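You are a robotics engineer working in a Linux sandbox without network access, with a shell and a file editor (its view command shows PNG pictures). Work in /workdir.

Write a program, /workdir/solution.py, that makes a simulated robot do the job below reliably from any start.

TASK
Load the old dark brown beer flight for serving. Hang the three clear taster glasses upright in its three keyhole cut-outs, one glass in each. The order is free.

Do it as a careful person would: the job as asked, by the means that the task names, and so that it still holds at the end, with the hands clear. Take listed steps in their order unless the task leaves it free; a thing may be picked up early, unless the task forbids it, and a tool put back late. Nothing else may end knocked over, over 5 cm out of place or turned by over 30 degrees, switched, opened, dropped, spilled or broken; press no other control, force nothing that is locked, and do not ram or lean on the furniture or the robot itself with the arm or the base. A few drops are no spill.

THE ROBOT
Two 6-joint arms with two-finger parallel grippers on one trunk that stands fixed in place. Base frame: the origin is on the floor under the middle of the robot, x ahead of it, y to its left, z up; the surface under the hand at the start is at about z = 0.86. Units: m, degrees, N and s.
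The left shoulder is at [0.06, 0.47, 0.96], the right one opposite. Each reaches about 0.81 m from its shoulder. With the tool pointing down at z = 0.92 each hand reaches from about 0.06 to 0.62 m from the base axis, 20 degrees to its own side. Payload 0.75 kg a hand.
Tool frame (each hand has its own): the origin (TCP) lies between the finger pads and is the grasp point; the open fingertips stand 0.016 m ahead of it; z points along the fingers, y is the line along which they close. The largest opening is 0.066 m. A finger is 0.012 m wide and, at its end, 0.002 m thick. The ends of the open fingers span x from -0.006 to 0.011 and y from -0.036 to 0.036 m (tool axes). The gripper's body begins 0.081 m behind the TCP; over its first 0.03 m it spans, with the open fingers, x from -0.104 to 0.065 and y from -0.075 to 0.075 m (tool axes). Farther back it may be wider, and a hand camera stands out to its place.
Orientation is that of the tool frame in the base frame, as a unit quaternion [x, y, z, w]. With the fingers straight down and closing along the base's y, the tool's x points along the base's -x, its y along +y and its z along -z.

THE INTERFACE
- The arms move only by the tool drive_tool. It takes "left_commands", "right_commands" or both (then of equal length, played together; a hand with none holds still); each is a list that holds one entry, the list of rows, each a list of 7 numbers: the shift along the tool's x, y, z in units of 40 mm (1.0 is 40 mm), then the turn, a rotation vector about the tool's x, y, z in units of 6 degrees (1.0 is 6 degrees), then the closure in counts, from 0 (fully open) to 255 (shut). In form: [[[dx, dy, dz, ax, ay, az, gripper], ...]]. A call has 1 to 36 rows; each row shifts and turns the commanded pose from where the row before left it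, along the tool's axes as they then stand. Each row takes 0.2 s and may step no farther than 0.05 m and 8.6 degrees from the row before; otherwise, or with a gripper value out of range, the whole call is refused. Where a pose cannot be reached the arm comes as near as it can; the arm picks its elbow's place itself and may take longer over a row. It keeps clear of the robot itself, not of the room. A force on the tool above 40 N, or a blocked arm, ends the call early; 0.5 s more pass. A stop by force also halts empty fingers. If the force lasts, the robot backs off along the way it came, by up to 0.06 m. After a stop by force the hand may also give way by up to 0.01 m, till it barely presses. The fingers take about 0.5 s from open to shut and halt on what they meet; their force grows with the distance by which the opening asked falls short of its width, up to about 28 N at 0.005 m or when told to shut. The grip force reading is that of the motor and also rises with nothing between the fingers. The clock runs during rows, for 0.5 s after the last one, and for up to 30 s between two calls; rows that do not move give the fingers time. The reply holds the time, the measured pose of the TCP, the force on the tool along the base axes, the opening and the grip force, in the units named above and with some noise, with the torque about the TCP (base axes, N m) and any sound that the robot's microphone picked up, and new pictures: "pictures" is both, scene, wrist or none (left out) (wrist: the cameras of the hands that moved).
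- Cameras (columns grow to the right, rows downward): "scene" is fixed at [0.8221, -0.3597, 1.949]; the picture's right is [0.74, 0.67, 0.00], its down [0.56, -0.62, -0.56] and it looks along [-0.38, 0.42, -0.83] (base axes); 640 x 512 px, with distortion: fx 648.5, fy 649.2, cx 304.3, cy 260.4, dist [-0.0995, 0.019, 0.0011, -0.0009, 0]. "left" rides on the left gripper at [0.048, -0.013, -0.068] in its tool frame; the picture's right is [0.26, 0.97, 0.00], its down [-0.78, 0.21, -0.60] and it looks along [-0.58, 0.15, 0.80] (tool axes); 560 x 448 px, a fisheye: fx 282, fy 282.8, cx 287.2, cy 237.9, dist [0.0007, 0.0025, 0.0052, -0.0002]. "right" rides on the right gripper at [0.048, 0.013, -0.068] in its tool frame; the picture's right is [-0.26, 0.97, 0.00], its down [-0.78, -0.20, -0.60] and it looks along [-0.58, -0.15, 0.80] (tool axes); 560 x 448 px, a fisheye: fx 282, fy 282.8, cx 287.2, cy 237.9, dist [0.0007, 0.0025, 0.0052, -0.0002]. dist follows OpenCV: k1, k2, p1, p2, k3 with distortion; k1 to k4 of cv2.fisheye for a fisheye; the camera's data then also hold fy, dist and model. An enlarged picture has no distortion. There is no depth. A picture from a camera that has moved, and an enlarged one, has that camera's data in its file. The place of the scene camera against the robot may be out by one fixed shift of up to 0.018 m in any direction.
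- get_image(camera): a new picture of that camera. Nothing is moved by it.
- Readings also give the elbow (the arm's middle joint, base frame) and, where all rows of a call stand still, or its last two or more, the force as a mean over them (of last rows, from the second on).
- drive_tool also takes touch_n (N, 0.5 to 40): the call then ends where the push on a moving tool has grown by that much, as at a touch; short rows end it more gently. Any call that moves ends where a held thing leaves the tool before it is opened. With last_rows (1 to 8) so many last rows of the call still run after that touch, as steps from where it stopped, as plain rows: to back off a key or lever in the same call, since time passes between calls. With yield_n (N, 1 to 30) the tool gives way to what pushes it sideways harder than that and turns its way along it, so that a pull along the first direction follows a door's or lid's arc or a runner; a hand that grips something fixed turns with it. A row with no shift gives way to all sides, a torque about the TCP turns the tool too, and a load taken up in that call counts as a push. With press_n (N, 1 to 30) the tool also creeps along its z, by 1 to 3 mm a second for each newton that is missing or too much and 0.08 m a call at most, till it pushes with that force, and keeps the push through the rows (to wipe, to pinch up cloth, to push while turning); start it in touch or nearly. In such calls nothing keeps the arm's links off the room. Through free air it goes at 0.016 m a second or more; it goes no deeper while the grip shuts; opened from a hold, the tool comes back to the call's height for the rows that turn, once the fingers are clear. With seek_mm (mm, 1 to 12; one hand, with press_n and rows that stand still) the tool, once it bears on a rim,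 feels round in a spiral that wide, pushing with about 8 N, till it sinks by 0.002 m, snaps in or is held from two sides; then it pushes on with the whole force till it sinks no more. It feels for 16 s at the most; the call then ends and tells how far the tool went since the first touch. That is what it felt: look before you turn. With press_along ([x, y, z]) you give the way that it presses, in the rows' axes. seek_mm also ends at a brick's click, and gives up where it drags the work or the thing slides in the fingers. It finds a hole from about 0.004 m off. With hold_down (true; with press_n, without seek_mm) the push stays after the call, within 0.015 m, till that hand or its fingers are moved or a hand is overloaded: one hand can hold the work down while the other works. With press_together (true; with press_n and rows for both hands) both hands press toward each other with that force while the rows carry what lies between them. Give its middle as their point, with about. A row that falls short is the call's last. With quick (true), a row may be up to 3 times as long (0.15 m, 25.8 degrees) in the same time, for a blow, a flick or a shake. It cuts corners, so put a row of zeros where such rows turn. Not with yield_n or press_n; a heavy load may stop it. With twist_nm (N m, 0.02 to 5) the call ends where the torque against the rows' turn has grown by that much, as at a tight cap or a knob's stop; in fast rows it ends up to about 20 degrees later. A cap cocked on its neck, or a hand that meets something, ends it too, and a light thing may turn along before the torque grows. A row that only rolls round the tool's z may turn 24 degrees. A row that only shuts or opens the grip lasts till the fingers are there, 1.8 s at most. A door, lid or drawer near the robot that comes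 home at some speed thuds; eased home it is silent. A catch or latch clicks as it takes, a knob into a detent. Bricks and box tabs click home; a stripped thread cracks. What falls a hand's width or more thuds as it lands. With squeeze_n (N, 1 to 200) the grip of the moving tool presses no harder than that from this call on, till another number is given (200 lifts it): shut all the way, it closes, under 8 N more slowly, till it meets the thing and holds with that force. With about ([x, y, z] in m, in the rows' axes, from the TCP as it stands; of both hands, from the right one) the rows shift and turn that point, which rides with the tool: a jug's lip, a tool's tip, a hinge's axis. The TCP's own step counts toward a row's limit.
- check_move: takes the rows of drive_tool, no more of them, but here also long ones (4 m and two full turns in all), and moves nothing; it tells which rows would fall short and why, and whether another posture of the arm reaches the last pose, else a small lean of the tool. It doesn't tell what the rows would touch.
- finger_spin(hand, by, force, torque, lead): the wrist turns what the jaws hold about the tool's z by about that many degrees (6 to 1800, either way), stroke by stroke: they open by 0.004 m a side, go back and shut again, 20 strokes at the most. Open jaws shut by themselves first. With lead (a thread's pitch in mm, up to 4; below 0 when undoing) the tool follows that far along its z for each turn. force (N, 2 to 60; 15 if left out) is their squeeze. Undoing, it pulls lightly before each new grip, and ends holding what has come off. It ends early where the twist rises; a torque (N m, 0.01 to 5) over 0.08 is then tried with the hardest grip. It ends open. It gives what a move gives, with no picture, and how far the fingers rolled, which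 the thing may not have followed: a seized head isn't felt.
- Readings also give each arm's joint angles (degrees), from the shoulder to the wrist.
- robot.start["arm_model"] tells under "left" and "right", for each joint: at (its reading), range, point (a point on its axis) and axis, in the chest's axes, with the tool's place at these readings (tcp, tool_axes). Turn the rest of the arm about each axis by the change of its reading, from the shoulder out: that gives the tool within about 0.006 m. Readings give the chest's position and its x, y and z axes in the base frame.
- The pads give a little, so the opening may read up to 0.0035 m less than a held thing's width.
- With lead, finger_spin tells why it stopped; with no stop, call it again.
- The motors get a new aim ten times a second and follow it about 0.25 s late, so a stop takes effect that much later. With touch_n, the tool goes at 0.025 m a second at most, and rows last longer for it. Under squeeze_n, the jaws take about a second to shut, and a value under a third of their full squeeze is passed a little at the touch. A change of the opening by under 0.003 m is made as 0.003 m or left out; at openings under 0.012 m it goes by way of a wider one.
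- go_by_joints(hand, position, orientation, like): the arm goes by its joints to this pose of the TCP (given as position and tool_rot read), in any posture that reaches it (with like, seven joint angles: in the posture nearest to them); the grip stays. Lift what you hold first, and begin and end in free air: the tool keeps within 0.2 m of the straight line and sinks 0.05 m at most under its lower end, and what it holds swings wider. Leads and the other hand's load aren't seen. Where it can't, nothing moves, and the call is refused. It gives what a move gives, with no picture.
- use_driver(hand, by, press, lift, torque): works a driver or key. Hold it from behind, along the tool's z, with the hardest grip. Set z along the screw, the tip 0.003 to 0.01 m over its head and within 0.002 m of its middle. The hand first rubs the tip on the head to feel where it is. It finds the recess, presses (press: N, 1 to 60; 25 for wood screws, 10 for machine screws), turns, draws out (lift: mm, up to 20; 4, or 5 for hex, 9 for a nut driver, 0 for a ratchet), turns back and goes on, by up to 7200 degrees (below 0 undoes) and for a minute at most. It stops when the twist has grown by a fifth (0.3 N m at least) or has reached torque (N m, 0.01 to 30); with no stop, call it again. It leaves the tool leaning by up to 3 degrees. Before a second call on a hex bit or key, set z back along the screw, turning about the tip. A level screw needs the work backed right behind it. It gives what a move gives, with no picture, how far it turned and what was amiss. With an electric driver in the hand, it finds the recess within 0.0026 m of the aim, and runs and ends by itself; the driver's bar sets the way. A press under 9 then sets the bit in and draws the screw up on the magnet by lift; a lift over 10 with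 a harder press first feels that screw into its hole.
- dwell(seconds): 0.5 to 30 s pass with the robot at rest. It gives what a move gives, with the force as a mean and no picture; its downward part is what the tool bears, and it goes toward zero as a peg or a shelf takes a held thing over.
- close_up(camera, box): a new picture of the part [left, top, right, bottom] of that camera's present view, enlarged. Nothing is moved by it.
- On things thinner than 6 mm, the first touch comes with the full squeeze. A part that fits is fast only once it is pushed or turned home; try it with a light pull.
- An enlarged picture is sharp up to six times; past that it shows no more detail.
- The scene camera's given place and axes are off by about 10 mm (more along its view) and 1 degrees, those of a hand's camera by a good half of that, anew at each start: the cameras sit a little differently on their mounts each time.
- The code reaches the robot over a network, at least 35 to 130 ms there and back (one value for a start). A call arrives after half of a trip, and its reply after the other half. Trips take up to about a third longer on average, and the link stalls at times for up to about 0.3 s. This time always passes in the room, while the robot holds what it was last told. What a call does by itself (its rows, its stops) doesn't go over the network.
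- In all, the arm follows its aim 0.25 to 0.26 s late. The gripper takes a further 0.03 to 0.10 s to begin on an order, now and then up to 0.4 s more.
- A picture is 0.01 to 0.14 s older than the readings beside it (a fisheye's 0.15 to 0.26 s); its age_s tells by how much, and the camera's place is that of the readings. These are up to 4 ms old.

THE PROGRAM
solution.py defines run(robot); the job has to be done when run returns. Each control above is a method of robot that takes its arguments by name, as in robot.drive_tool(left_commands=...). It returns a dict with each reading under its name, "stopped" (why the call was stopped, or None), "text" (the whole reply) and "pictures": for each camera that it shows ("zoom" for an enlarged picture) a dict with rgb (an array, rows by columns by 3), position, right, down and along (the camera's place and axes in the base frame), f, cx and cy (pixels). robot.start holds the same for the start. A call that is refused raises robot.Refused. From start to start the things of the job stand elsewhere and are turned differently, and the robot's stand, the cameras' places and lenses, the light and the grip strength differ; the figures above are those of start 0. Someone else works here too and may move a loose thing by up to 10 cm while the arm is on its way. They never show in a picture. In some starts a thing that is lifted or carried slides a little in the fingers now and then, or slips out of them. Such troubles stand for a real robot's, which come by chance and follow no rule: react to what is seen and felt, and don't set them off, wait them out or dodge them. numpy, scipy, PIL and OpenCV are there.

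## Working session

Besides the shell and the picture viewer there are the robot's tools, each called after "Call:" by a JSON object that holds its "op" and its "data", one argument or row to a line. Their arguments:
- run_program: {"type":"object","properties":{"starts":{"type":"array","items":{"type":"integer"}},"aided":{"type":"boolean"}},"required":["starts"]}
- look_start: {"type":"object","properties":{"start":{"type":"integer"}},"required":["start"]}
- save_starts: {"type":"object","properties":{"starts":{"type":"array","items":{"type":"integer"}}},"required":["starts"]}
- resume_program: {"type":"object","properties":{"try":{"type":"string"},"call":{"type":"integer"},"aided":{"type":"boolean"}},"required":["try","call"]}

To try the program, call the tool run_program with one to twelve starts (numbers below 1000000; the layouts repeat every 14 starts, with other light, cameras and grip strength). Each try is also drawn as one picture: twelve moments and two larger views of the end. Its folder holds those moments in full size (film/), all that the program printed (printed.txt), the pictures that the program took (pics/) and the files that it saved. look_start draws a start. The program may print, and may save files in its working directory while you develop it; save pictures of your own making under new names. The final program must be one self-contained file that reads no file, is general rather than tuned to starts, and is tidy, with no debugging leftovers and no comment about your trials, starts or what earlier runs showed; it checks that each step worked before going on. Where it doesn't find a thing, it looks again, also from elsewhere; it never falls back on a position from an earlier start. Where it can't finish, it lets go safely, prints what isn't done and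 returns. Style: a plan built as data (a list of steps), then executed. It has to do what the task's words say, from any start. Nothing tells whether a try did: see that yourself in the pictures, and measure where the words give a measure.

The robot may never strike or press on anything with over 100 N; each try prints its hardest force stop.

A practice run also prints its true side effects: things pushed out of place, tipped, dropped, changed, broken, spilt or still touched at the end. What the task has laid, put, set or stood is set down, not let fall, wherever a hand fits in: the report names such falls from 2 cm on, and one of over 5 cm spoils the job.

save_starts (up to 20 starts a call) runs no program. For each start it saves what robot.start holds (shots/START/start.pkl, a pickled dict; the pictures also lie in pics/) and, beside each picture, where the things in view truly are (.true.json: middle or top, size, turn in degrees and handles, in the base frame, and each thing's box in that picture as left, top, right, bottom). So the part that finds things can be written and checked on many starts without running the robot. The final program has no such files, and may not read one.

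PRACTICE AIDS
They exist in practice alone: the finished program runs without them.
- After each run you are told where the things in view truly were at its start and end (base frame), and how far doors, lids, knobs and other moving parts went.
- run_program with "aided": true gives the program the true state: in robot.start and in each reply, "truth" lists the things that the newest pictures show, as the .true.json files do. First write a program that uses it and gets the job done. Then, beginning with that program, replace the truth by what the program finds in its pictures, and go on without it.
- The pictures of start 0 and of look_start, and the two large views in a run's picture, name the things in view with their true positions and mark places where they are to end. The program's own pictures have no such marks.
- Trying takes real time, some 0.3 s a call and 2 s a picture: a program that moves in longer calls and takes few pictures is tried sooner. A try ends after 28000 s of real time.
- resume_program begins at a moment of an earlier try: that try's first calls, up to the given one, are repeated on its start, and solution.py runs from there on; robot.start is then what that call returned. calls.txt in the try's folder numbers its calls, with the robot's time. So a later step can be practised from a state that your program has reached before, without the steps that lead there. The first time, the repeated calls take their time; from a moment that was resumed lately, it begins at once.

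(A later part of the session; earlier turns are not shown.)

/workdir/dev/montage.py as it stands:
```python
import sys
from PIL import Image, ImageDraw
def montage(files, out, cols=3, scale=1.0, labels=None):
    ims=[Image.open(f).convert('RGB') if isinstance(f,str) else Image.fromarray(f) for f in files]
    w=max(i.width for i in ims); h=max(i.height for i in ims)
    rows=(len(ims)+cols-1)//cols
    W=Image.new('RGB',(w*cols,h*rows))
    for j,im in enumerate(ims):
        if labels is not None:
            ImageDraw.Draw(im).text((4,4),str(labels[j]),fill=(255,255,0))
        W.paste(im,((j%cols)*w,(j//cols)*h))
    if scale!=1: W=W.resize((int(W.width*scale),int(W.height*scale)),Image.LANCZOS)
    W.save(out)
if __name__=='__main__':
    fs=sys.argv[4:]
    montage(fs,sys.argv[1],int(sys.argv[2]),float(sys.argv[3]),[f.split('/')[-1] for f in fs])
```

View /tmp/m.png

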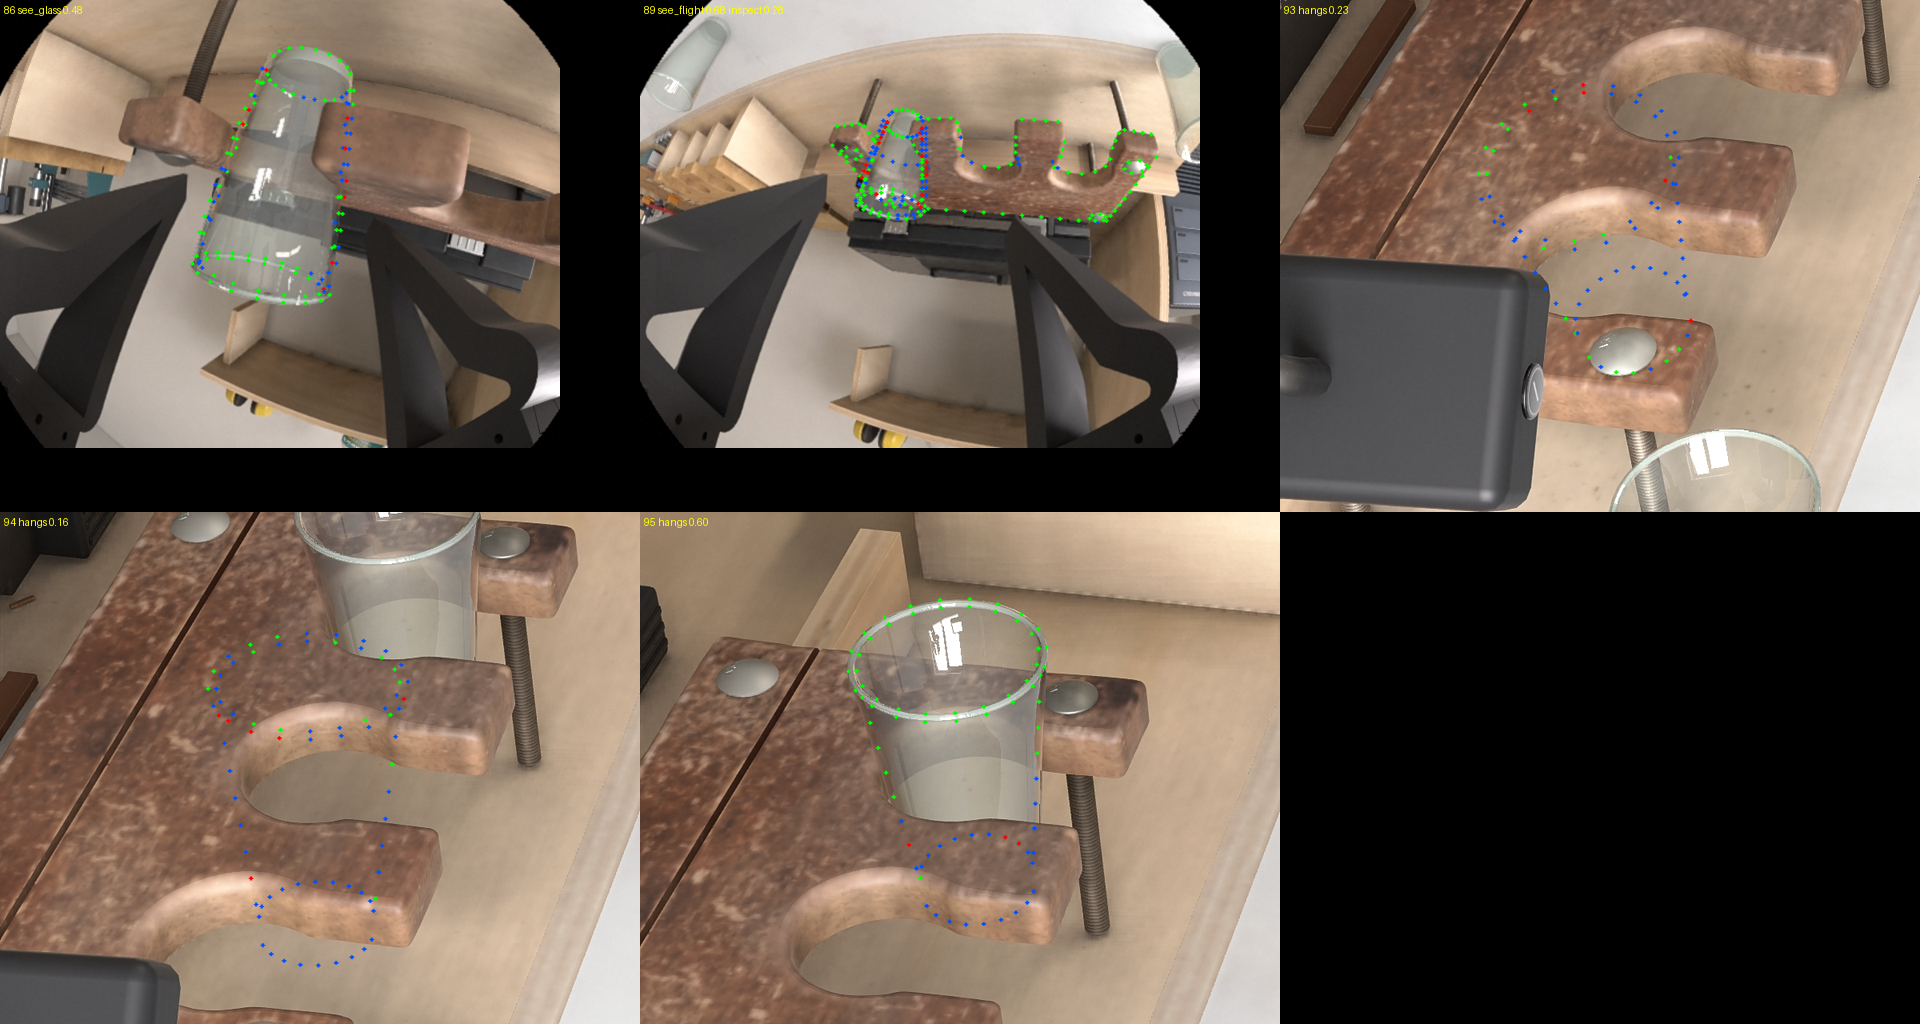

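```bash
cd /workdir && cat dev/main.py
```

```text
"""Hang the three taster glasses in the keyholes of the old dark beer flight.

The scene camera finds the flight and the glasses. From that a list of steps is planned: which arm
takes which glass to which keyhole, and from where. Each glass is gripped from the side under its
rim and lowered into its keyhole, both guided by the hand's camera. A step that fails its check
raises Setback; the hands are then cleared, and the rest is planned from a fresh look.

A pose is a pair (position, rotation matrix) in the base frame.
"""
import contextlib
import functools
import itertools
from collections import namedtuple

import cv2
import numpy as np
from scipy.spatial.transform import Rotation as Rot

rad = np.radians
UP = np.array([0.0, 0.0, 1.0])
LEVEL = np.eye(3)

BENCH = 0.86
BOARD = BENCH + 0.109       # top of the flight
SEAT = -0.0605              # foot of a hung glass, from the top of the flight
GRIP = 0.080                # TCP over the foot of a held glass
SHY = 0.003                 # TCP short of its axis, so that the open fingers have room round it
CARRY = BENCH + 0.225       # TCP height at which a held glass clears the standing ones
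REACH = 0.597               # shoulder to wrist, a little short of a straight elbow
SQUEEZE = 20
ROUNDS = 12

Step = namedtuple('Step', 'action arm place heading pitch', defaults=(None,) * 4)
Fit = namedtuple('Fit', 'score p R')


class Setback(Exception):
    """A step did not go as planned."""


# ---------------------------------------------------------------------------------- geometry

def norm(v):
    return np.sqrt((v * v).sum(-1))


def unit(v):
    return v / (norm(v)[..., None] + 1e-9)


def ring(angle):
    return np.stack([np.cos(angle), np.sin(angle), 0 * angle], -1)


def turn(vector):
    return Rot.from_rotvec(vector).as_matrix()


def between(a, b):
    """The rotation vector that takes direction a to direction b."""
    axis = np.cross(a, b)
    return unit(axis) * np.arctan2(norm(axis), a @ b)


def azimuth(v):
    return np.arctan2(v[..., 1], v[..., 0])


def tool_axes(heading, pitch):
    """Fingers along the heading, pitched down, closing level, with the camera below them."""
    z = np.cos(pitch)[..., None] * ring(heading) - np.sin(pitch)[..., None] * UP
    y = np.broadcast_to(ring(heading + np.pi / 2), z.shape)
    return np.stack([np.cross(y, z), y, z], -1)


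def stance(point, heading, pitch, back=0.0, z=None):
    """The tool pose that faces a point from some way back, at its height or at z."""
    p = point - np.asarray(back)[..., None] * ring(heading)
    if z is not None:
        p[..., 2] = z
    return p, tool_axes(heading, pitch)


# ------------------------------------------------------------------------------------ vision

class View:
    """A picture with its camera. Glass is bright and old wood dark in green; fine lines are bright in grain."""

    def __init__(self, picture, shift):
        self.picture = picture
        self.eye = picture['position'] + shift
        self.axes = Rot.from_matrix(np.array([picture[k] for k in ('right', 'down', 'along')]).T).as_matrix()
        self.size = np.array(picture['rgb'].shape[1::-1])
        red, green, blue = np.moveaxis(picture['rgb'].astype(np.float32), -1, 0)
        light = (red + green + blue) / 3 + 25
        grain = abs(cv2.Laplacian(cv2.GaussianBlur(np.log(light), (0, 0), 0.6), cv2.CV_32F))
        self.layers = {'green': (green - (red + blue) / 2) / light, 'light': np.log(light),
                       'grain': np.log(cv2.GaussianBlur(grain, (0, 0), 1) + 0.01)}

    def project(self, q):
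        c = self.picture
        k = [float(v) for v in c.get('dist', np.zeros(5))]
        x, y, z = np.moveaxis(q, -1, 0)
        if c.get('model') == 'fisheye':
            r = np.hypot(x, y) + 1e-9
            t = np.arctan2(r, z)
            s = t * t
            gain = t / r * (1 + s * (k[0] + s * (k[1] + s * (k[2] + s * k[3]))))
            x, y = x * gain, y * gain
        else:
            x, y = x / np.maximum(z, 0.01), y / np.maximum(z, 0.01)
            s = x * x + y * y
            gain = 1 + s * (k[0] + s * (k[1] + s * k[4]))
            x, y = (x * gain + 2 * k[2] * x * y + k[3] * (s + 2 * x * x),
                    y * gain + 2 * k[3] * x * y + k[2] * (s + 2 * y * y))
        return x * c['f'] + c['cx'], y * c.get('fy', c['f']) + c['cy']

    def pixels(self, points):
        return np.stack(self.project((points - self.eye) @ self.axes), -1)

    def score(self, shape, p, R, gap):
        """For each pose, how well the shape's outline parts bright from dark, gap pixels each way."""
        eye = np.einsum('nij,ni->nj', R, self.eye - p)[:, None].astype(np.float32)
        to_camera = (R.transpose(0, 2, 1) @ self.axes).astype(np.float32)
        votes = []
        for layer, contrast, *probes in shape.probes(eye, gap / self.picture['f']):
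            if (layer, gap) not in self.layers:
                self.layers[layer, gap] = cv2.GaussianBlur(self.layers[layer], (0, 0), 0.6 * gap)
            bright, dark = (cv2.remap(self.layers[layer, gap], *self.project(np.float32(x - eye) @ to_camera),
                                      cv2.INTER_LINEAR, borderValue=np.nan) for x in probes)
            votes.append(np.tanh((bright - dark) / contrast))
        return np.nan_to_num(np.concatenate(votes, 1)).mean(1)

    def doubt(self, p, shift, sway=0.0, slide=0.0, spin=0.0):
        """Standard errors of a pose at p: the camera shifts and sways, the thing slides and spins."""
        rows = [np.r_[np.cross(e, p - self.eye), e] * rad(sway) for e in np.eye(3)]
        own = np.r_[np.hypot(shift, slide), np.hypot(shift, slide), shift, 0, 0, rad(spin)]
        return np.linalg.qr(np.r_[rows, np.diag(own)])[1]

    def fit(self, shape, p, R, doubt, gaps=(12, 8, 5, 3, 2), scales=(0.4, 0.7, 1, 1, 2), taken=()):
        """The best pose near (p, R) and off the taken places, by differential evolution from coarse to fine."""
        rng, fits = np.random.default_rng(0), []
        for scale in scales:
            x = rng.normal(size=(2000, len(doubt)))
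            for gap in np.repeat(gaps, 5).tolist():
                twist = scale * x @ doubt
                ps, Rs = p + twist[:, :3], turn(twist[:, 3:]) @ R
                score = self.score(shape, ps, Rs, gap) - sum(norm((ps - other)[:, :2]) < 0.03 for other in taken)
                order = np.argsort(0.004 * (x * x).sum(1) - score)[:36]
                a, b, c = x[rng.choice(order, size=(3, 280))]
                x = np.r_[x[order], a + 0.6 * (b - c) + 0.002 * gap * rng.normal(size=a.shape)]
            fits.append(Fit(score[order[0]], ps[order[0]], Rs[order[0]]))
        return max(fits, key=lambda fit: fit.score)

    def swivel(self, rotation, about):
        self.eye, self.axes = about + rotation @ (self.eye - about), rotation @ self.axes

    def in_line(self, a, b):
        """Whether two points cover each other in this picture, to within the radius of a glass."""
        return norm(np.cross(unit(a - self.eye), b - self.eye)) < 0.028

    def scan(self, shape, z, step, yaws, count):
        """The most promising places of a shape anywhere on a level plane."""
        grid = np.meshgrid(np.arange(0.18, 0.85, step), np.arange(-0.6, 0.6, step), yaws)
        x, y, yaw = (a.ravel() for a in grid)
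        p = np.c_[x, y, np.full(len(x), z)]
        pixels = self.pixels(p)
        shown = ((pixels > 0) & (pixels < self.size)).all(1)
        p, R = p[shown], turn(yaw[shown, None] * UP)
        gap = max(2, round(0.8 * step * self.picture['f'] / np.percentile(norm(p - self.eye), 20)))
        score = np.concatenate([self.score(shape, p[i:i + 2000], R[i:i + 2000], gap) for i in range(0, len(p), 2000)])
        for _ in range(count):
            best = score.argmax()
            yield p[best], R[best]
            score[norm(p - p[best]) < 0.05] = -1


def across(points, tangent, outward, eye):
    """The direction in which an outline is left, as seen from the eye."""
    normal = unit(np.cross(tangent, points - eye))
    return normal * np.sign((normal * outward).sum(-1, keepdims=True))


class Glass:
    """A tapered glass with its origin at its foot. It shows its rim, its wall and its thick base."""
    RADIUS, HEIGHT = 0.033, 0.105
    RIM, RIM_Z, BEAD = 0.0319, 0.1038, 0.002
    INSIDE, OUTSIDE, TAPER = 0.019, 0.021, 0.118
    BASE, BASE_Z = 0.0199, 0.0081

    def graze(self, eye, radius):
        return np.arccos(np.clip((radius + self.TAPER * eye[..., 2]) / norm(eye[..., :2]), -1, 1))

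    def wall(self, eye, radius, heights):
        """Points up both sides of the wall as the eye sees it, and the way out from them."""
        up, height = np.float32(UP), np.float32(np.tile(heights, 2))[:, None]
        side = ring(azimuth(eye) + self.graze(eye, radius) * np.repeat(np.float32([-1, 1]), len(heights)))
        wall = (radius + self.TAPER * height) * side + height * up
        return wall, across(wall, self.TAPER * side + up, side, eye)

    def probes(self, eye, gap):
        up = np.float32(UP)
        angle = np.linspace(0, 2 * np.pi, 20, endpoint=False, dtype=np.float32)
        out = ring(azimuth(eye) + angle)
        along = np.cross(up, out)
        rim = self.RIM * out + self.RIM_Z * up
        off_rim = across(rim, along, out, eye)
        wall, off_wall = self.wall(eye, self.INSIDE, np.linspace(0.015, 0.095, 8))
        far = np.float32(np.cos(angle) < np.cos(self.graze(eye, self.INSIDE)))[..., None]
        base = self.BASE * out + self.BASE_Z * far * up
        off_base = across(base, along, out, eye)
        d = gap * norm(eye - 0.05 * up)[..., None]
        yield ('green', 0.015, np.concatenate([rim, rim, wall - d * off_wall, base - d * off_base], 1),
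               np.concatenate([rim + (d + self.BEAD) * off_rim, rim - (d + self.BEAD) * off_rim,
                               wall + d * off_wall, base + d * off_base], 1))


class NearGlass(Glass):
    """From close by, the outside of the wall also shows as a fine line."""

    def probes(self, eye, gap):
        yield from super().probes(eye, gap)
        wall, off = self.wall(eye, self.OUTSIDE, np.linspace(0.008, 0.09, 12))
        off = 2 * gap * norm(wall - eye)[..., None] * off
        yield 'grain', 0.6, np.concatenate([wall, wall], 1), np.concatenate([wall + off, wall - off], 1)


class Flight:
    """The board with its origin on top of the middle keyhole and its slots open toward -x."""
    FRONT, BACK, HALF, THICK, FILLET = -0.049, 0.111, 0.150, 0.020, 0.003
    HOLES, HOLE, SLOT, NECK = (0.09, 0.0, -0.09), 0.029, 0.025, -0.017
    BOLTS, HEAD = ((-0.027, -0.133), (-0.025, 0.135), (0.091, 0.133), (0.089, -0.125)), 0.0105

    def __init__(self):
        cuts = [self.HALF] + [y + s * self.SLOT for y in self.HOLES for s in (1, -1)] + [-self.HALF]
        edges = [((self.BACK, -self.HALF), (self.BACK, self.HALF), (1, 0), 12)]
        edges += [((self.FRONT, a), (self.FRONT, b), (-1, 0), 4) for a, b in zip(cuts[::2], cuts[1::2])]
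        for s in (1, -1):
            edges += [((self.FRONT, s * self.HALF), (self.BACK, s * self.HALF), (0, s), 10)]
            edges += [((self.FRONT, y + s * self.SLOT), (self.NECK, y + s * self.SLOT), (0, -s), 3) for y in self.HOLES]
        outline = [([*p, 0], [*out, 0]) for a, b, out, n in edges for p in np.linspace(a, b, 2 * n + 1)[1::2]]
        outline += [(self.HOLE * o + (0, y, 0), -o) for y in self.HOLES for o in ring(rad(np.linspace(-100, 100, 8)))]
        heads = [(self.HEAD * o + (*bolt, 0.001), o) for bolt in self.BOLTS for o in ring(np.arange(6) * np.pi / 3)]
        self.outline, self.out = np.float32(outline).transpose(1, 0, 2)
        self.heads, self.head_out = np.float32(heads).transpose(1, 0, 2)

    def probes(self, eye, gap):
        up = np.float32(UP)
        facing = np.float32(((eye - self.outline) * self.out).sum(-1, keepdims=True) > 0)
        edge = self.outline - self.FILLET * (self.out + up) - facing * (self.THICK - 2 * self.FILLET) * up
        off_edge = across(edge, np.cross(up, self.out), self.out, eye)
        off_head = across(self.heads, np.cross(up, self.head_out), self.head_out, eye)
        d = gap * norm(edge - eye)[..., None]
        e = np.minimum(gap * norm(self.heads - eye)[..., None], 0.004)
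        yield ('green', 0.03, np.concatenate([edge + (self.FILLET + d) * off_edge, self.heads - e * off_head], 1),
               np.concatenate([edge + (self.FILLET - d) * off_edge, self.heads + e * off_head], 1))


class Fingers:
    """The outline of the open fingertips in the tool frame."""
    CORNERS = np.array([[14.3, 44.8, -10], [9.0, 33.3, 16.5], [-1.1, 32.9, 15.7], [-11.7, 35.7, -15]]) / 1000

    def __init__(self):
        edges = [(s, a * (1, s, 1), b * (1, s, 1), n) for s in (1, -1)
                 for a, b, n in zip(self.CORNERS, self.CORNERS[1:], (8, 5, 8))]
        outline = [(p, s * unit(a - b)) for s, a, b, n in edges for p in np.linspace(a, b, 2 * n + 1)[1::2]]
        self.outline, self.along = np.float32(outline).transpose(1, 0, 2)

    def probes(self, eye, gap):
        off = gap * np.cross(self.along, self.outline - eye)
        off *= (gap * norm(self.outline - eye) / norm(off))[..., None]
        yield 'light', 0.5, self.outline + off, self.outline - off


GLASS, NEAR_GLASS, FLIGHT, FINGERS = Glass(), NearGlass(), Flight(), Fingers()
# How a hung glass may lie: it shifts a little, and rocks about the top of the board.
IN_KEYHOLE = np.r_[0.003 * np.eye(6)[:3], [rad(5) * np.r_[np.cross(e, SEAT * UP), e] for e in LEVEL[:2]]]


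# -------------------------------------------------------------------------------------- arms

class Arm:
    """One arm. Its joints trail their command by friction, so paths are sent with that lag added."""

    def __init__(self, job, side):
        self.job, self.side = job, side
        self.inward = -1 if side == 'left' else 1
        model = job.state['arm_model'][side]
        shoulder, elbow, wrist = np.array(model['point'])[1::2]
        self.shoulder = shoulder + job.state['chest position']
        self.upper, self.fore, self.hand = norm(np.array([elbow - shoulder, wrist - elbow, model['tcp'] - wrist]))
        self.aim = None                     # the commanded joint angles, once they are known
        self.closure = 0
        self.extra_lag = np.zeros((2, 6))
        self.mount = np.zeros(3)            # true less given place of the camera, in tool axes
        self.twist = LEVEL                  # turns the hand from how it is read to how it truly lies
        self.load = None                    # foot and axis of the held glass, in the tool frame
        self.bench = BENCH                  # height of the bench as this hand last saw it

    def pose(self):
        state = self.job.state
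        return np.array(state[self.side + '_position']), self.twist @ Rot.from_quat(state[self.side + '_tool_rot']).as_matrix()

    def glass(self):
        """Foot and axis of the held glass."""
        p, R = self.pose()
        return p + R @ self.load[0], R @ self.load[1]
< truncated lines 309-616 >
...ark()
                yield view

    def find_flight(self, view):
        fits = [view.fit(FLIGHT, p, R, view.doubt(p, 0.01, 0.7, 0.006, 4), (4, 3, 2), (1,))
                for p, R in view.scan(FLIGHT, BOARD, 0.012, rad(np.arange(-40, 41, 10)), 3)]
        best = max(fits, key=lambda fit: fit.score)
        return best if best.score > 0.5 else None

    def find_glasses(self, view, found):
        """Add the standing glasses of this view to those already found."""
        def known(p):
            return any(norm((p - foot)[:2]) < 0.045 or view.in_line(p + 0.05 * UP, foot + 0.05 * UP)
                       for foot in found + [self.seat(hole) for hole in self.filled])

        for p, R in view.scan(GLASS, BENCH, 0.005, [0.0], 8):
            if len(found) + len(self.filled) >= 3 or known(p):
                continue
            close = view if view.picture.get('model') == 'fisheye' else self.scene(p + 0.05 * UP, view)
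            fit = close.fit(GLASS, p, R, close.doubt(p, 0.008, 0.5), (8, 5, 3), (1, 1))
            p = np.r_[fit.p[:2], BENCH]
            if fit.score > 0.45 and abs(fit.p[2] - BENCH) < 0.025 and not known(p):
                found.append(p)

    def hangs(self, view, hole):
        """Whether a close-up of this scene picture shows a glass in the keyhole."""
        seat = self.seat(hole)
        fit = self.scene(seat + 0.06 * UP, view).fit(GLASS, seat, LEVEL, IN_KEYHOLE, (8, 5, 3), (1, 1))
        return fit.score > 0.5 and norm(fit.p - SEAT * fit.R[:, 2] - self.seat(hole, z=0)) < 0.015

    def survey(self):
        """Find the flight, the glasses that hang in it and those that are still to be hung."""
        flight, found = None, []
        for view in self.views():
            if not flight:
                flight = self.find_flight(view)
                if flight:
                    self.note_flight(flight)
                if flight and view.picture.get('model') != 'fisheye':
                    self.filled |= {hole for hole in range(3) if self.hangs(view, hole)}
            self.find_glasses(view, found)
            if flight and len(found) + len(self.filled) >= 3:
                break
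        if not flight:
            raise Setback('the old flight was not found')
        self.standing = found

    def calibrate(self):
        """Place each hand's camera by its fingertips, and the scene camera by the hands' view of the flight."""
        for arm in self.arms:
            arm.leap(arm.post(0.27, 10, 70))
            arm.park()
        rough, shifts = self.find_flight(self.scene()), []
        if rough:
            self.note_flight(rough)
        for arm in self.arms:
            for post in ((0.41, 58, 88), (0.47, 55, 88), (0.45, 70, 80)):
                arm.travel(arm.post(*post, heading=rad(10) * arm.inward))
                p, R = arm.pose()
                tips = arm.view().fit(FINGERS, p, R, 0.005 * np.eye(6)[:3], (10, 6, 3, 2, 1.5))
                if tips.score > 0.65:
                    arm.mount = arm.mount + (p - tips.p) @ R
                    break
            else:
                raise Setback(f'the {arm.side} camera does not show its fingertips')
            if rough:
                with contextlib.suppress(Setback):
                    seen, _ = self.see_flight(arm, arm.view(), self.flight, 0.02, 0.25)
                    shifts.append(np.r_[seen[:2], BOARD] - rough.p)
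            arm.park()
        self.scene_shift = np.mean(shifts, 0) if shifts else np.zeros(3)

    def see_glass(self, arm, foot, slide, limit):
        view = arm.view()
        others = [other for other in self.standing if norm((other - foot)[:2]) > 0.05]
        fit = view.fit(NEAR_GLASS, foot, LEVEL, view.doubt(foot, 0.004, 2.5, slide), taken=others)
        if fit.score < 0.3 or norm((fit.p - foot)[:2]) > limit or fit.R[2, 2] < np.cos(rad(15)):
            raise Setback('the glass is not where it was')
        on_bench = foot[2] < BENCH + 0.025
        return arm.correct(view, fit, turn(0.5 * on_bench * between(fit.R[:, 2], UP)))

    def see_load(self, arm):
        """Measure how the glass lies in the fingers. Returns the picture."""
        view, (p, R), (foot, axis) = arm.view(), arm.pose(), arm.glass()
        doubt = np.r_[[np.r_[np.cross(e, foot - p), e] * rad(s) for e, s in zip(R.T, (2, 5, 2))], 0.003 * np.eye(6)[:3]]
        fit = view.fit(NEAR_GLASS, foot, turn(between(UP, axis)), doubt, scales=(0.4, 0.7, 1, 2, 3))
        seen = np.array([fit.p - p, fit.R[:, 2]]) @ R
        gripped = arm.closure and self.state[arm.side + '_width'] > 0.04
        if fit.score > 0.25 and norm(np.cross(*seen)) < 0.025:
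            same = norm(seen[0] - arm.load[0]) < 0.003 and norm(seen[1] - arm.load[1]) < 0.05
            arm.load = (seen + arm.load) / 2 if same else seen
        elif not gripped:
            arm.load = None
            raise Setback('the glass is no longer in the fingers')
        return view

    def check_load(self, arm, pitch):
        """Make sure that the glass is still held well. Returns the picture."""
        view = self.see_load(arm)
        foot, axis = arm.load
        if abs(GRIP + 0.002 + foot @ axis) > 0.012 or norm(between(tool_axes(0.0, pitch) @ axis, UP)) > rad(13):
            raise Setback('the glass has slid in the fingers')
        return view

    def see_flight(self, arm, view, flight, slide, need):
        """Where the hand sees the flight. It is level and its angle is known, which tells how the hand is turned."""
        p, R = flight
        fit = view.fit(FLIGHT, p, R, view.doubt(p, slide / 2, 180 * slide, slide, 50 * slide))
        if fit.score > need:
            fit = arm.correct(view, fit, R @ fit.R.T)
        if fit.score <= need or norm(fit.p - p) > 0.03 + 3 * slide:
            raise Setback('the flight is not where it was')
        return fit.p, R

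    # Steps

    def confirm(self, step):
        before = [self.flight[0]] + self.standing
        self.survey()
        after = [self.flight[0]] + self.standing
        if len(before) != len(after) or any(min(norm(p - np.array(before))) > 0.025 for p in after):
            raise Setback('something has been moved')

    def park(self, step):
        step.arm.park()

    def take(self, step, fit, stages):
        """Close in on a glass, with a look at each stage, and grip it."""
        arm, heading, pitch = step.arm, step.heading, step.pitch
        for back, height, lean in stages:
            arm.move(arm.facing(fit.p + height * fit.R[:, 2], heading, lean, back), step=0.012,
                     within=0.001 if back < 0.04 else 0.004)
            fit = self.see_glass(arm, fit.p, 0.002, 0.025)
        for tries in range(4):
            grip = stance(fit.p + GRIP * fit.R[:, 2], heading, pitch, SHY)
            if norm((grip[0] - arm.pose()[0]) * (1, 1, 0.6)) < 0.002:
                break
            arm.move(grip, step=0.005, within=0.001 if tries else None)
            fit = self.see_glass(arm, fit.p, 0.0, 0.015)
        p, R = arm.pose()
        arm.load = np.array([fit.p - p, fit.R[:, 2]]) @ R
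        if not 0.05 < arm.jaws(255) < 0.0655:
            raise Setback('the fingers did not close on the glass')
        self.see_load(arm)

    def fetch(self, step):
        _, arm, foot, heading, pitch = step
        gate = self.gate(foot, heading)
        arm.travel(arm.facing(foot, heading, rad(58), gate, BENCH + 0.2))
        fit = self.see_glass(arm, foot, 0.012, 0.045)
        stages = [(gate, 0.16, rad(48)), (gate, 0.13, pitch + rad(5)), (gate, 0.1, pitch), (gate - 0.01, GRIP, pitch)]
        self.take(step, fit, stages + [(back, GRIP, pitch) for back in (0.11, 0.065, 0.03) if back < gate - 0.025])
        self.standing = [other for other in self.standing if norm(other - foot) > 0.04]
        p, arm.bench = arm.pose()[0], arm.glass()[0][2]
        for back, z in ((0, p[2] + 0.012), (gate - 0.075, p[2] + 0.025), (gate, CARRY)):
            arm.move(arm.facing(p, heading, pitch, back, z), step=0.015 if z == CARRY else 0.008)
            self.check_load(arm, pitch)

    def holding(self, step, foot):
        """The tool pose that has the held glass upright with its foot at this point."""
        arm = step.arm
        for flatter in rad(np.arange(0, 7, 0.5)):
            R = tool_axes(step.heading, step.pitch)
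            R = turn(between(R @ arm.load[1], UP)) @ R @ turn([0, -flatter, 0])
            pose = foot - R @ arm.load[0], R
            if norm(arm.wrist(pose)) < REACH:
                break
        return pose

    def over(self, step, flight, back, z):
        """The tool pose that has the foot of the glass this far before its keyhole and over the board."""
        return self.holding(step, self.seat(step.place, flight, z) - back * flight[1][:, 0])

    def off_seat(self, step, flight):
        return step.arm.glass()[0] - self.seat(step.place, flight)

    def hang(self, step):
        arm, flight = step.arm, self.flight
        arm.carry_to(self.over(step, flight, 0.14, CARRY - GRIP - BOARD))
        self.check_load(arm, step.pitch)
        fit = self.find_flight(self.scene())
        if fit and norm((fit.p - flight[0])[:2]) > 0.02:
            self.note_flight(fit)
            raise Setback('the flight has been moved')
        for back, z, slide in ((0.12, 0.02, 0.01), (0.085, 0.016, 0.003)):
            arm.move(self.over(step, flight, back, z), step=0.012, within=0.004)
            flight = self.see_flight(arm, self.check_load(arm, step.pitch), flight, slide, 0.15)
        arm.move(self.over(step, flight, 0.02, 0.013), step=0.01)
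        for _ in range(3):
            arm.move(self.over(step, flight, 0, 0.008), step=0.006, within=0.001)
            self.check_load(arm, step.pitch)
            if norm(self.off_seat(step, flight)[:2]) < 0.003:
                break
        self.lower(step, flight)
        self.inspect(step, flight)
        self.filled.add(step.place)

    def lower(self, step, flight):
        """Lower the glass in its keyhole until it, or the fingertips, all but touch; then let go."""
        arm = step.arm
        arm.move(self.over(step, flight, 0, -0.03), step=0.006, within=0.0015, free=False)
        for _ in range(3):
            self.see_load(arm)
            z = max(SEAT + 0.002, 0.019 + arm.load[0] @ arm.load[1])
            if self.off_seat(step, flight)[2] < z - SEAT + 0.003:
                break
            arm.move(self.over(step, flight, 0, z), step=0.004, free=False)
        miss = self.off_seat(step, flight)
        if miss[2] > 0.016 or norm(miss[:2]) > 0.012:
            raise Setback('the glass did not go down into its keyhole')
        self.let_go(arm)

    def inspect(self, step, flight):
        """Look at the hung glass from above. Returns how it and the flight lie."""
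        arm = step.arm
        arm.move(arm.facing(self.seat(step.place), step.heading, rad(52), 0.17, CARRY), step=0.02)
        view = arm.view()
        flight = self.see_flight(arm, view, flight, 0.008, 0.3)
        seat = self.seat(step.place, flight)
        fit = view.fit(NEAR_GLASS, seat, flight[1], IN_KEYHOLE)
        if fit.score < 0.3 or norm(fit.p - seat) > 0.02:
            raise Setback('the glass is not seen in its keyhole')
        return fit, flight

    def stand(self, step):
        arm = step.arm
        spot = np.r_[step.place[:2], arm.bench]
        if arm.glass()[0][2] > BENCH + 0.05:
            arm.carry_to(self.holding(step, spot + (CARRY - GRIP - BENCH) * UP))
            self.see_load(arm)
            arm.move(self.holding(step, spot + 0.06 * UP), step=0.012)
        for height in (0.012, -0.004):
            self.see_load(arm)
            arm.move(self.holding(step, spot + height * UP), step=0.012 if height > 0 else 0.004, free=height > 0)
        self.let_go(arm)
        self.standing.append(step.place)

    def let_go(self, arm):
        """Open, centre the fingers on a narrow part of the glass, draw them out, and rise."""
        arm.jaws(0)
        self.see_load(arm)
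        (p, R), (foot, axis) = arm.pose(), arm.glass()
        height, back = (p - foot) @ axis, -ring(azimuth(R[:, 2]))
        middle = foot + (GRIP if height > GRIP + 0.004 else height) * axis
        middle += (p - middle) @ back * back
        if norm(middle - p) > 0.001:
            arm.move((middle, R), step=0.004, within=0.001, free=False)
        arm.move((middle + 0.015 * back + 0.001 * UP, R), (middle + 0.045 * back + 0.004 * UP, R), step=0.005, free=False)
        self.see_glass(arm, foot, 0.004, 0.025)
        arm.load = None
        self.rise(arm)

    def rise(self, arm):
        p, R = arm.pose()
        heading = azimuth(R[:, 2])
        out = p - (self.gate(p, heading) - 0.075) * ring(heading)
        top = np.r_[(out - 0.03 * ring(heading))[:2], CARRY]
        if p[2] < BOARD:
            arm.move((out, R), (top, R), step=0.015)
        elif p[2] < CARRY - 0.02:
            arm.move((np.r_[(p - 0.06 * ring(heading))[:2], CARRY], R), step=0.015)

    def put_down(self, arm):
        """Stand the held glass on the bench: right below if it is still low, or else on a free spot."""
        (p, R), (foot, _) = arm.pose(), arm.glass()
        if foot[2] < BENCH + 0.03:
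            return self.stand(Step('stand', arm, np.r_[foot[:2], BENCH], azimuth(R[:, 2]), rad(30)))
        arm.move((p + max(BOARD + 0.03 - foot[2], 0) * UP, R), step=0.01)
        arm.move((arm.pose()[0] - max(self.depth(foot) + 0.09, 0) * self.flight[1][:, 0], R), step=0.015)
        planner, feet = Planner(self), tuple(map(tuple, self.standing))
        _, heading, spot = min((*planner.access(arm, 30, spot, feet), spot) for spot in planner.free_spots(feet))
        self.stand(Step('stand', arm, np.array(spot), heading, rad(30)))

    def clear_hands(self):
        """After a setback: stand a held glass on the bench, and take both arms out of the way."""
        for arm in self.arms:
            if arm.load is not None:
                self.see_load(arm)
                if not arm.closure:
                    arm.jaws(255)
                self.put_down(arm)
            elif self.flight:
                if arm.closure:
                    arm.jaws(0)
                self.rise(arm)
            arm.park()


def run(robot):
    job = Job(robot)
    for _ in range(ROUNDS):
        step = None
        try:
            if job.scene_shift is None:
                job.calibrate()
            job.clear_hands()
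            if len(job.filled) == 3:
                print('Done: a glass hangs in each of the three keyholes.')
                return
            job.survey()
            for step in Planner(job).plan():
                getattr(job, step.action)(step)
        except Setback as setback:
            print(f'Looking again, because {setback}.')
            if step and step.heading is not None:
                job.failures.append(step._replace(place=job.seat(step.place)) if step.action == 'hang' else step)
    print(f'Not done: {3 - len(job.filled)} of the three keyholes got no glass.')
```

```bash
cd /workdir && cat dev/wrap.py && cat dev/summ.py && cat dev/show.py && ls . dev runs
```

```text
import sys,pickle,time,traceback; sys.path.insert(0,'/workdir/dev')
import numpy as np, cv2
import main as M
np.set_printoptions(precision=1,suppress=True,linewidth=220)
KNOWN=('stopped','text','time','chest position','chest axes','truth','pictures','taken','stops so far')
import builtins
LOG=[]
def print(*a):
    LOG.append(' '.join(str(x) for x in a))
def loud(*a):
    print(*a); builtins.print(*a)
class Proxy:
    def __init__(s,r): s.r=r; s.start=r.start; s.Refused=r.Refused; s.n=0; s.things={}; s.truth=r.start.get('truth',[]); s.state=r.start; s.fits=[]; s.glasses=None
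    def __getattr__(s,name):
        def f(**kw):
            r=getattr(s.r,name)(**kw); s.n+=1
            if 'left_position' in r: s.state=r
            if 'truth' in r: s.truth=r['truth']
            if name!='close_up':
                for line in r['text'].split('\n'):
                    k=line.split(':')[0]
                    if line and k not in KNOWN and not k.startswith(('left_','right_','left joints','right joints','picture')): loud(f'  #{s.n} LINE',line[:160])
            return r
        return f
def run(robot):
    P=Proxy(robot); fit0=M.View.fit
    def fit(v,shape,p,R,doubt,*a,**k):
        f=fit0(v,shape,p,R,doubt,*a,**k); who=sys._getframe(1).f_code.co_name; up=sys._getframe(2).f_code.co_name
        name=type(shape).__name__; out=f"  #{P.n} t={P.state['time']} {up}/{who} {name[-6:]} s={f.score:.2f} d={(f.p-p)*1000} tilt={np.degrees(f.R[:2,2])}"
        if 'Glass' in name:
            T=[t for t in P.truth if 'glass' in t['name']]
            if T:
                c=f.p+0.0525*f.R[:,2]; t=min(T,key=lambda t:np.linalg.norm(t['centre']-c))
                out+=f" E={(c-t['centre'])*1000} true={t['centre']} {t['tilt']}"
        if name=='Flight':
            for t in P.truth:
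                if t['name']=='old beer flight':
                    Rt=M.turn(np.radians(t['yaw']+90)*M.UP); out+=f" E={(f.p-np.r_[t['centre'][:2],0.969]+Rt@[0.031,0,0])*1000} true={t['centre'][:2]} {t['yaw']}"
        if who=='see_load': out+=f" w={[P.state[x+'_width'] for x in ('left','right')]}"
        if not (who in('find_flight','<listcomp>') and f.score<0.48 or who=='find_glasses' and f.score<0.36): print(out)
        P.fits.append(dict(n=P.n,who=who,up=up,shape=name,picture=v.picture,eye=v.eye,axes=v.axes,p=p,R=R,doubt=doubt,args=(a,k),fit=tuple(f),truth=P.truth,state={k:x for k,x in P.state.items() if k not in('pictures','text','truth','arm_model')}))
        return f
    M.View.fit=fit
    move0=M.Arm.move
    def move(A,*g,**k):
        n=P.n; move0(A,*g,**k)
        if k.get('within') or k.get('step',1)<0.007: print(f"     move {A.side} calls={P.n-n} miss={(A.pose()[0]-g[-1][0])*1000} w={P.state[A.side+'_width']} J={P.state[A.side+'_joint angles'][4:]} F={P.state[A.side+'_ft_force']}")
    M.Arm.move=move
    plan0=M.Planner.plan
    def plan(pl):
        t=time.time(); steps=plan0(pl)
        print('PLAN',f'{time.time()-t:.1f}s',np.round(pl.job.flight[0]*1000),'shift',pl.job.scene_shift*1000,'mounts',[a.mount*1000 for a in pl.job.arms])
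        for s in steps:
            if s.heading is not None: print('    ',s.action,s.arm.side,np.round(np.array(s.place)*1000) if s.action!='hang' else s.place,round(np.degrees(s.heading)),round(np.degrees(s.pitch)))
        return steps
    M.Planner.plan=plan
    for name in ('fetch','hang','stand','lower'):
        def wrap(f,name):
            def g(job,step,*a): print('STEP',name,step.arm.side,f'#{P.n}'); return f(job,step,*a)
            return g
        setattr(M.Job,name,wrap(getattr(M.Job,name),name))
    M.print=lambda *a: loud(f'#{P.n}',*a)
    try: M.run(P)
    finally:
        pickle.dump(P.fits,open('fits.pkl','wb')); open('log.txt','w').write('\n'.join(LOG)+'\n')
"""summ.py prefix: per run, final tilts, flight push, low scores"""
import pickle,glob,sys,re,numpy as np
np.set_printoptions(precision=0,suppress=True)
for d in sorted(glob.glob('runs/'+sys.argv[1]+'*/fits.pkl'),key=lambda d:int(re.search(r'start(\d+)',d)[1])):
    F=pickle.load(open(d,'rb')); hung={}; fl=[]; low={}; push=[]; last=None
    for f in F:
        for t in f['truth']:
            if t['name']=='old beer flight': fl.append(t['centre'][:2])
            if t['name']=='taster glass' and 0.955<t['centre'][2]<0.975 and fl and abs(t['centre'][0]-fl[-1][0]+0.031)<0.02: hung[round((t['centre'][1]-fl[-1][1])/0.09)]=t['tilt']
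        k=f['up']+'/'+f['who']
        if f['who'] in('see_glass','see_load','see_flight','inspect'): low[f['who']]=min(low.get(f['who'],1),f['fit'][0])
        if f['up']=='take':
            c=f['fit'][1]+0.0525*f['fit'][2][:,2]; T=[t for t in f['truth'] if t['name']=='taster glass']
            if T:
                t=np.array(min(T,key=lambda t:np.linalg.norm(t['centre']-c))['centre'])
                if last is not None and 0.0025<np.linalg.norm(t-last)<0.02: push.append(f"#{f['n']}:{np.linalg.norm(t-last)*1000:.0f}")
                last=t
        else: last=None
    print(d.split('/')[1],'tilts',[hung.get(k) for k in(1,0,-1)],'flight',(np.array(fl[-1])-fl[0])*1000 if fl else None,'low',{k[4:]:round(float(v),2) for k,v in low.items()},'push',*push)
"""show.py run n [n...]: overlays of the fits made at these call numbers"""
import sys,pickle; sys.path.insert(0,'/workdir/dev')
import numpy as np, cv2, os
import main as M
from montage import montage
def load(run):
    import glob
    d=sorted(glob.glob(f'/workdir/runs/{run}*'))[0]
    return pickle.load(open(d+'/fits.pkl','rb'))
def view(f):
    v=M.View(f['picture'],f['eye']-f['picture']['position']); v.axes=f.get('axes',v.axes); return v
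def overlay(v,shape,p,R,im=None,gap=2,mode='rgb'):
    if im is None:
        if mode=='rgb': im=v.picture['rgb'].copy()
        else:
            g=cv2.GaussianBlur(v.layers['green'],(0,0),0.8)
            im=np.repeat(np.clip(128+(g-np.median(g))*1500,0,255).astype(np.uint8)[...,None],3,-1)
    eye=((v.eye-p)@R)[None,None].astype(np.float32)
    for layer,c,b,d in shape.probes(eye,gap/v.picture['f']):
        L=cv2.GaussianBlur(v.layers[layer],(0,0),0.6*gap)
        ub,ud=(v.pixels(x[0]@R.T+p).astype(np.float32) for x in (b,d))
        s=np.nan_to_num(np.tanh((cv2.remap(L,ub[None,:,0],ub[None,:,1],cv2.INTER_LINEAR,borderValue=np.nan)-cv2.remap(L,ud[None,:,0],ud[None,:,1],cv2.INTER_LINEAR,borderValue=np.nan))/c))[0]
        for uv,x in zip((ub+ud)/2,s):
            if np.abs(uv).max()<3000: cv2.circle(im,tuple(np.round(uv*16).astype(int)),24,(0,255,0) if x>0.4 else (255,0,0) if x<-0.2 else (0,80,255),-1,cv2.LINE_AA,4)
    return im
if __name__=='__main__':
    F=load(sys.argv[1]); mode='green' if 'g' in sys.argv else 'rgb'; ns=[int(a) for a in sys.argv[2:] if a.isdigit()]; ims=[]; lab=[]
    for n in ns:
        im=None; l=str(n)
        for f in F:
            if f['n']==n:
                im=overlay(view(f),getattr(M,f['shape'])(),*f['fit'][1:],im=im,mode=mode); l+=f" {f['who']} {f['fit'][0]:.2f}"
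        if im is not None: ims.append(im); lab.append(l)
    if os.path.exists('/tmp/m.png'): os.remove('/tmp/m.png')
    montage(ims,'/tmp/m.png',min(3,len(ims)),1.0,lab)
.:
dev
pics
runs
shots
solution.py
start0

dev:
__pycache__
arm.py
c1.py
c2.py
e1.py
e2.py
e3.py
fit1.py
geo.py
lib.py
main.py
main_v1.py
main_v2.py
main_v3.py
main_v4.py
montage.py
moves.py
obst.py
old_aided.py
show.py
summ.py
t1.py
t10.py
t2.py
t3.py
t4.py
t5.py
t6.py
t7.py
t8.py
t9.py
tplan.py
view1.py
view2.py
view3.py
vis.py
wall.py
wrap.py

runs:
002_start7
003_start8
004_start0
004_start1
005_start0
006_start0
009_start0
010_start0
010_start1
010_start2
010_start3
011_start0
011_start1
011_start11
011_start3
011_start4
011_start5
012_start11
012_start4
012_start5
012_start6
012_start7
012_start8
013_start0
013_start1
013_start10
013_start11
013_start12
013_start13
013_start2
013_start3
013_start6
013_start9
```

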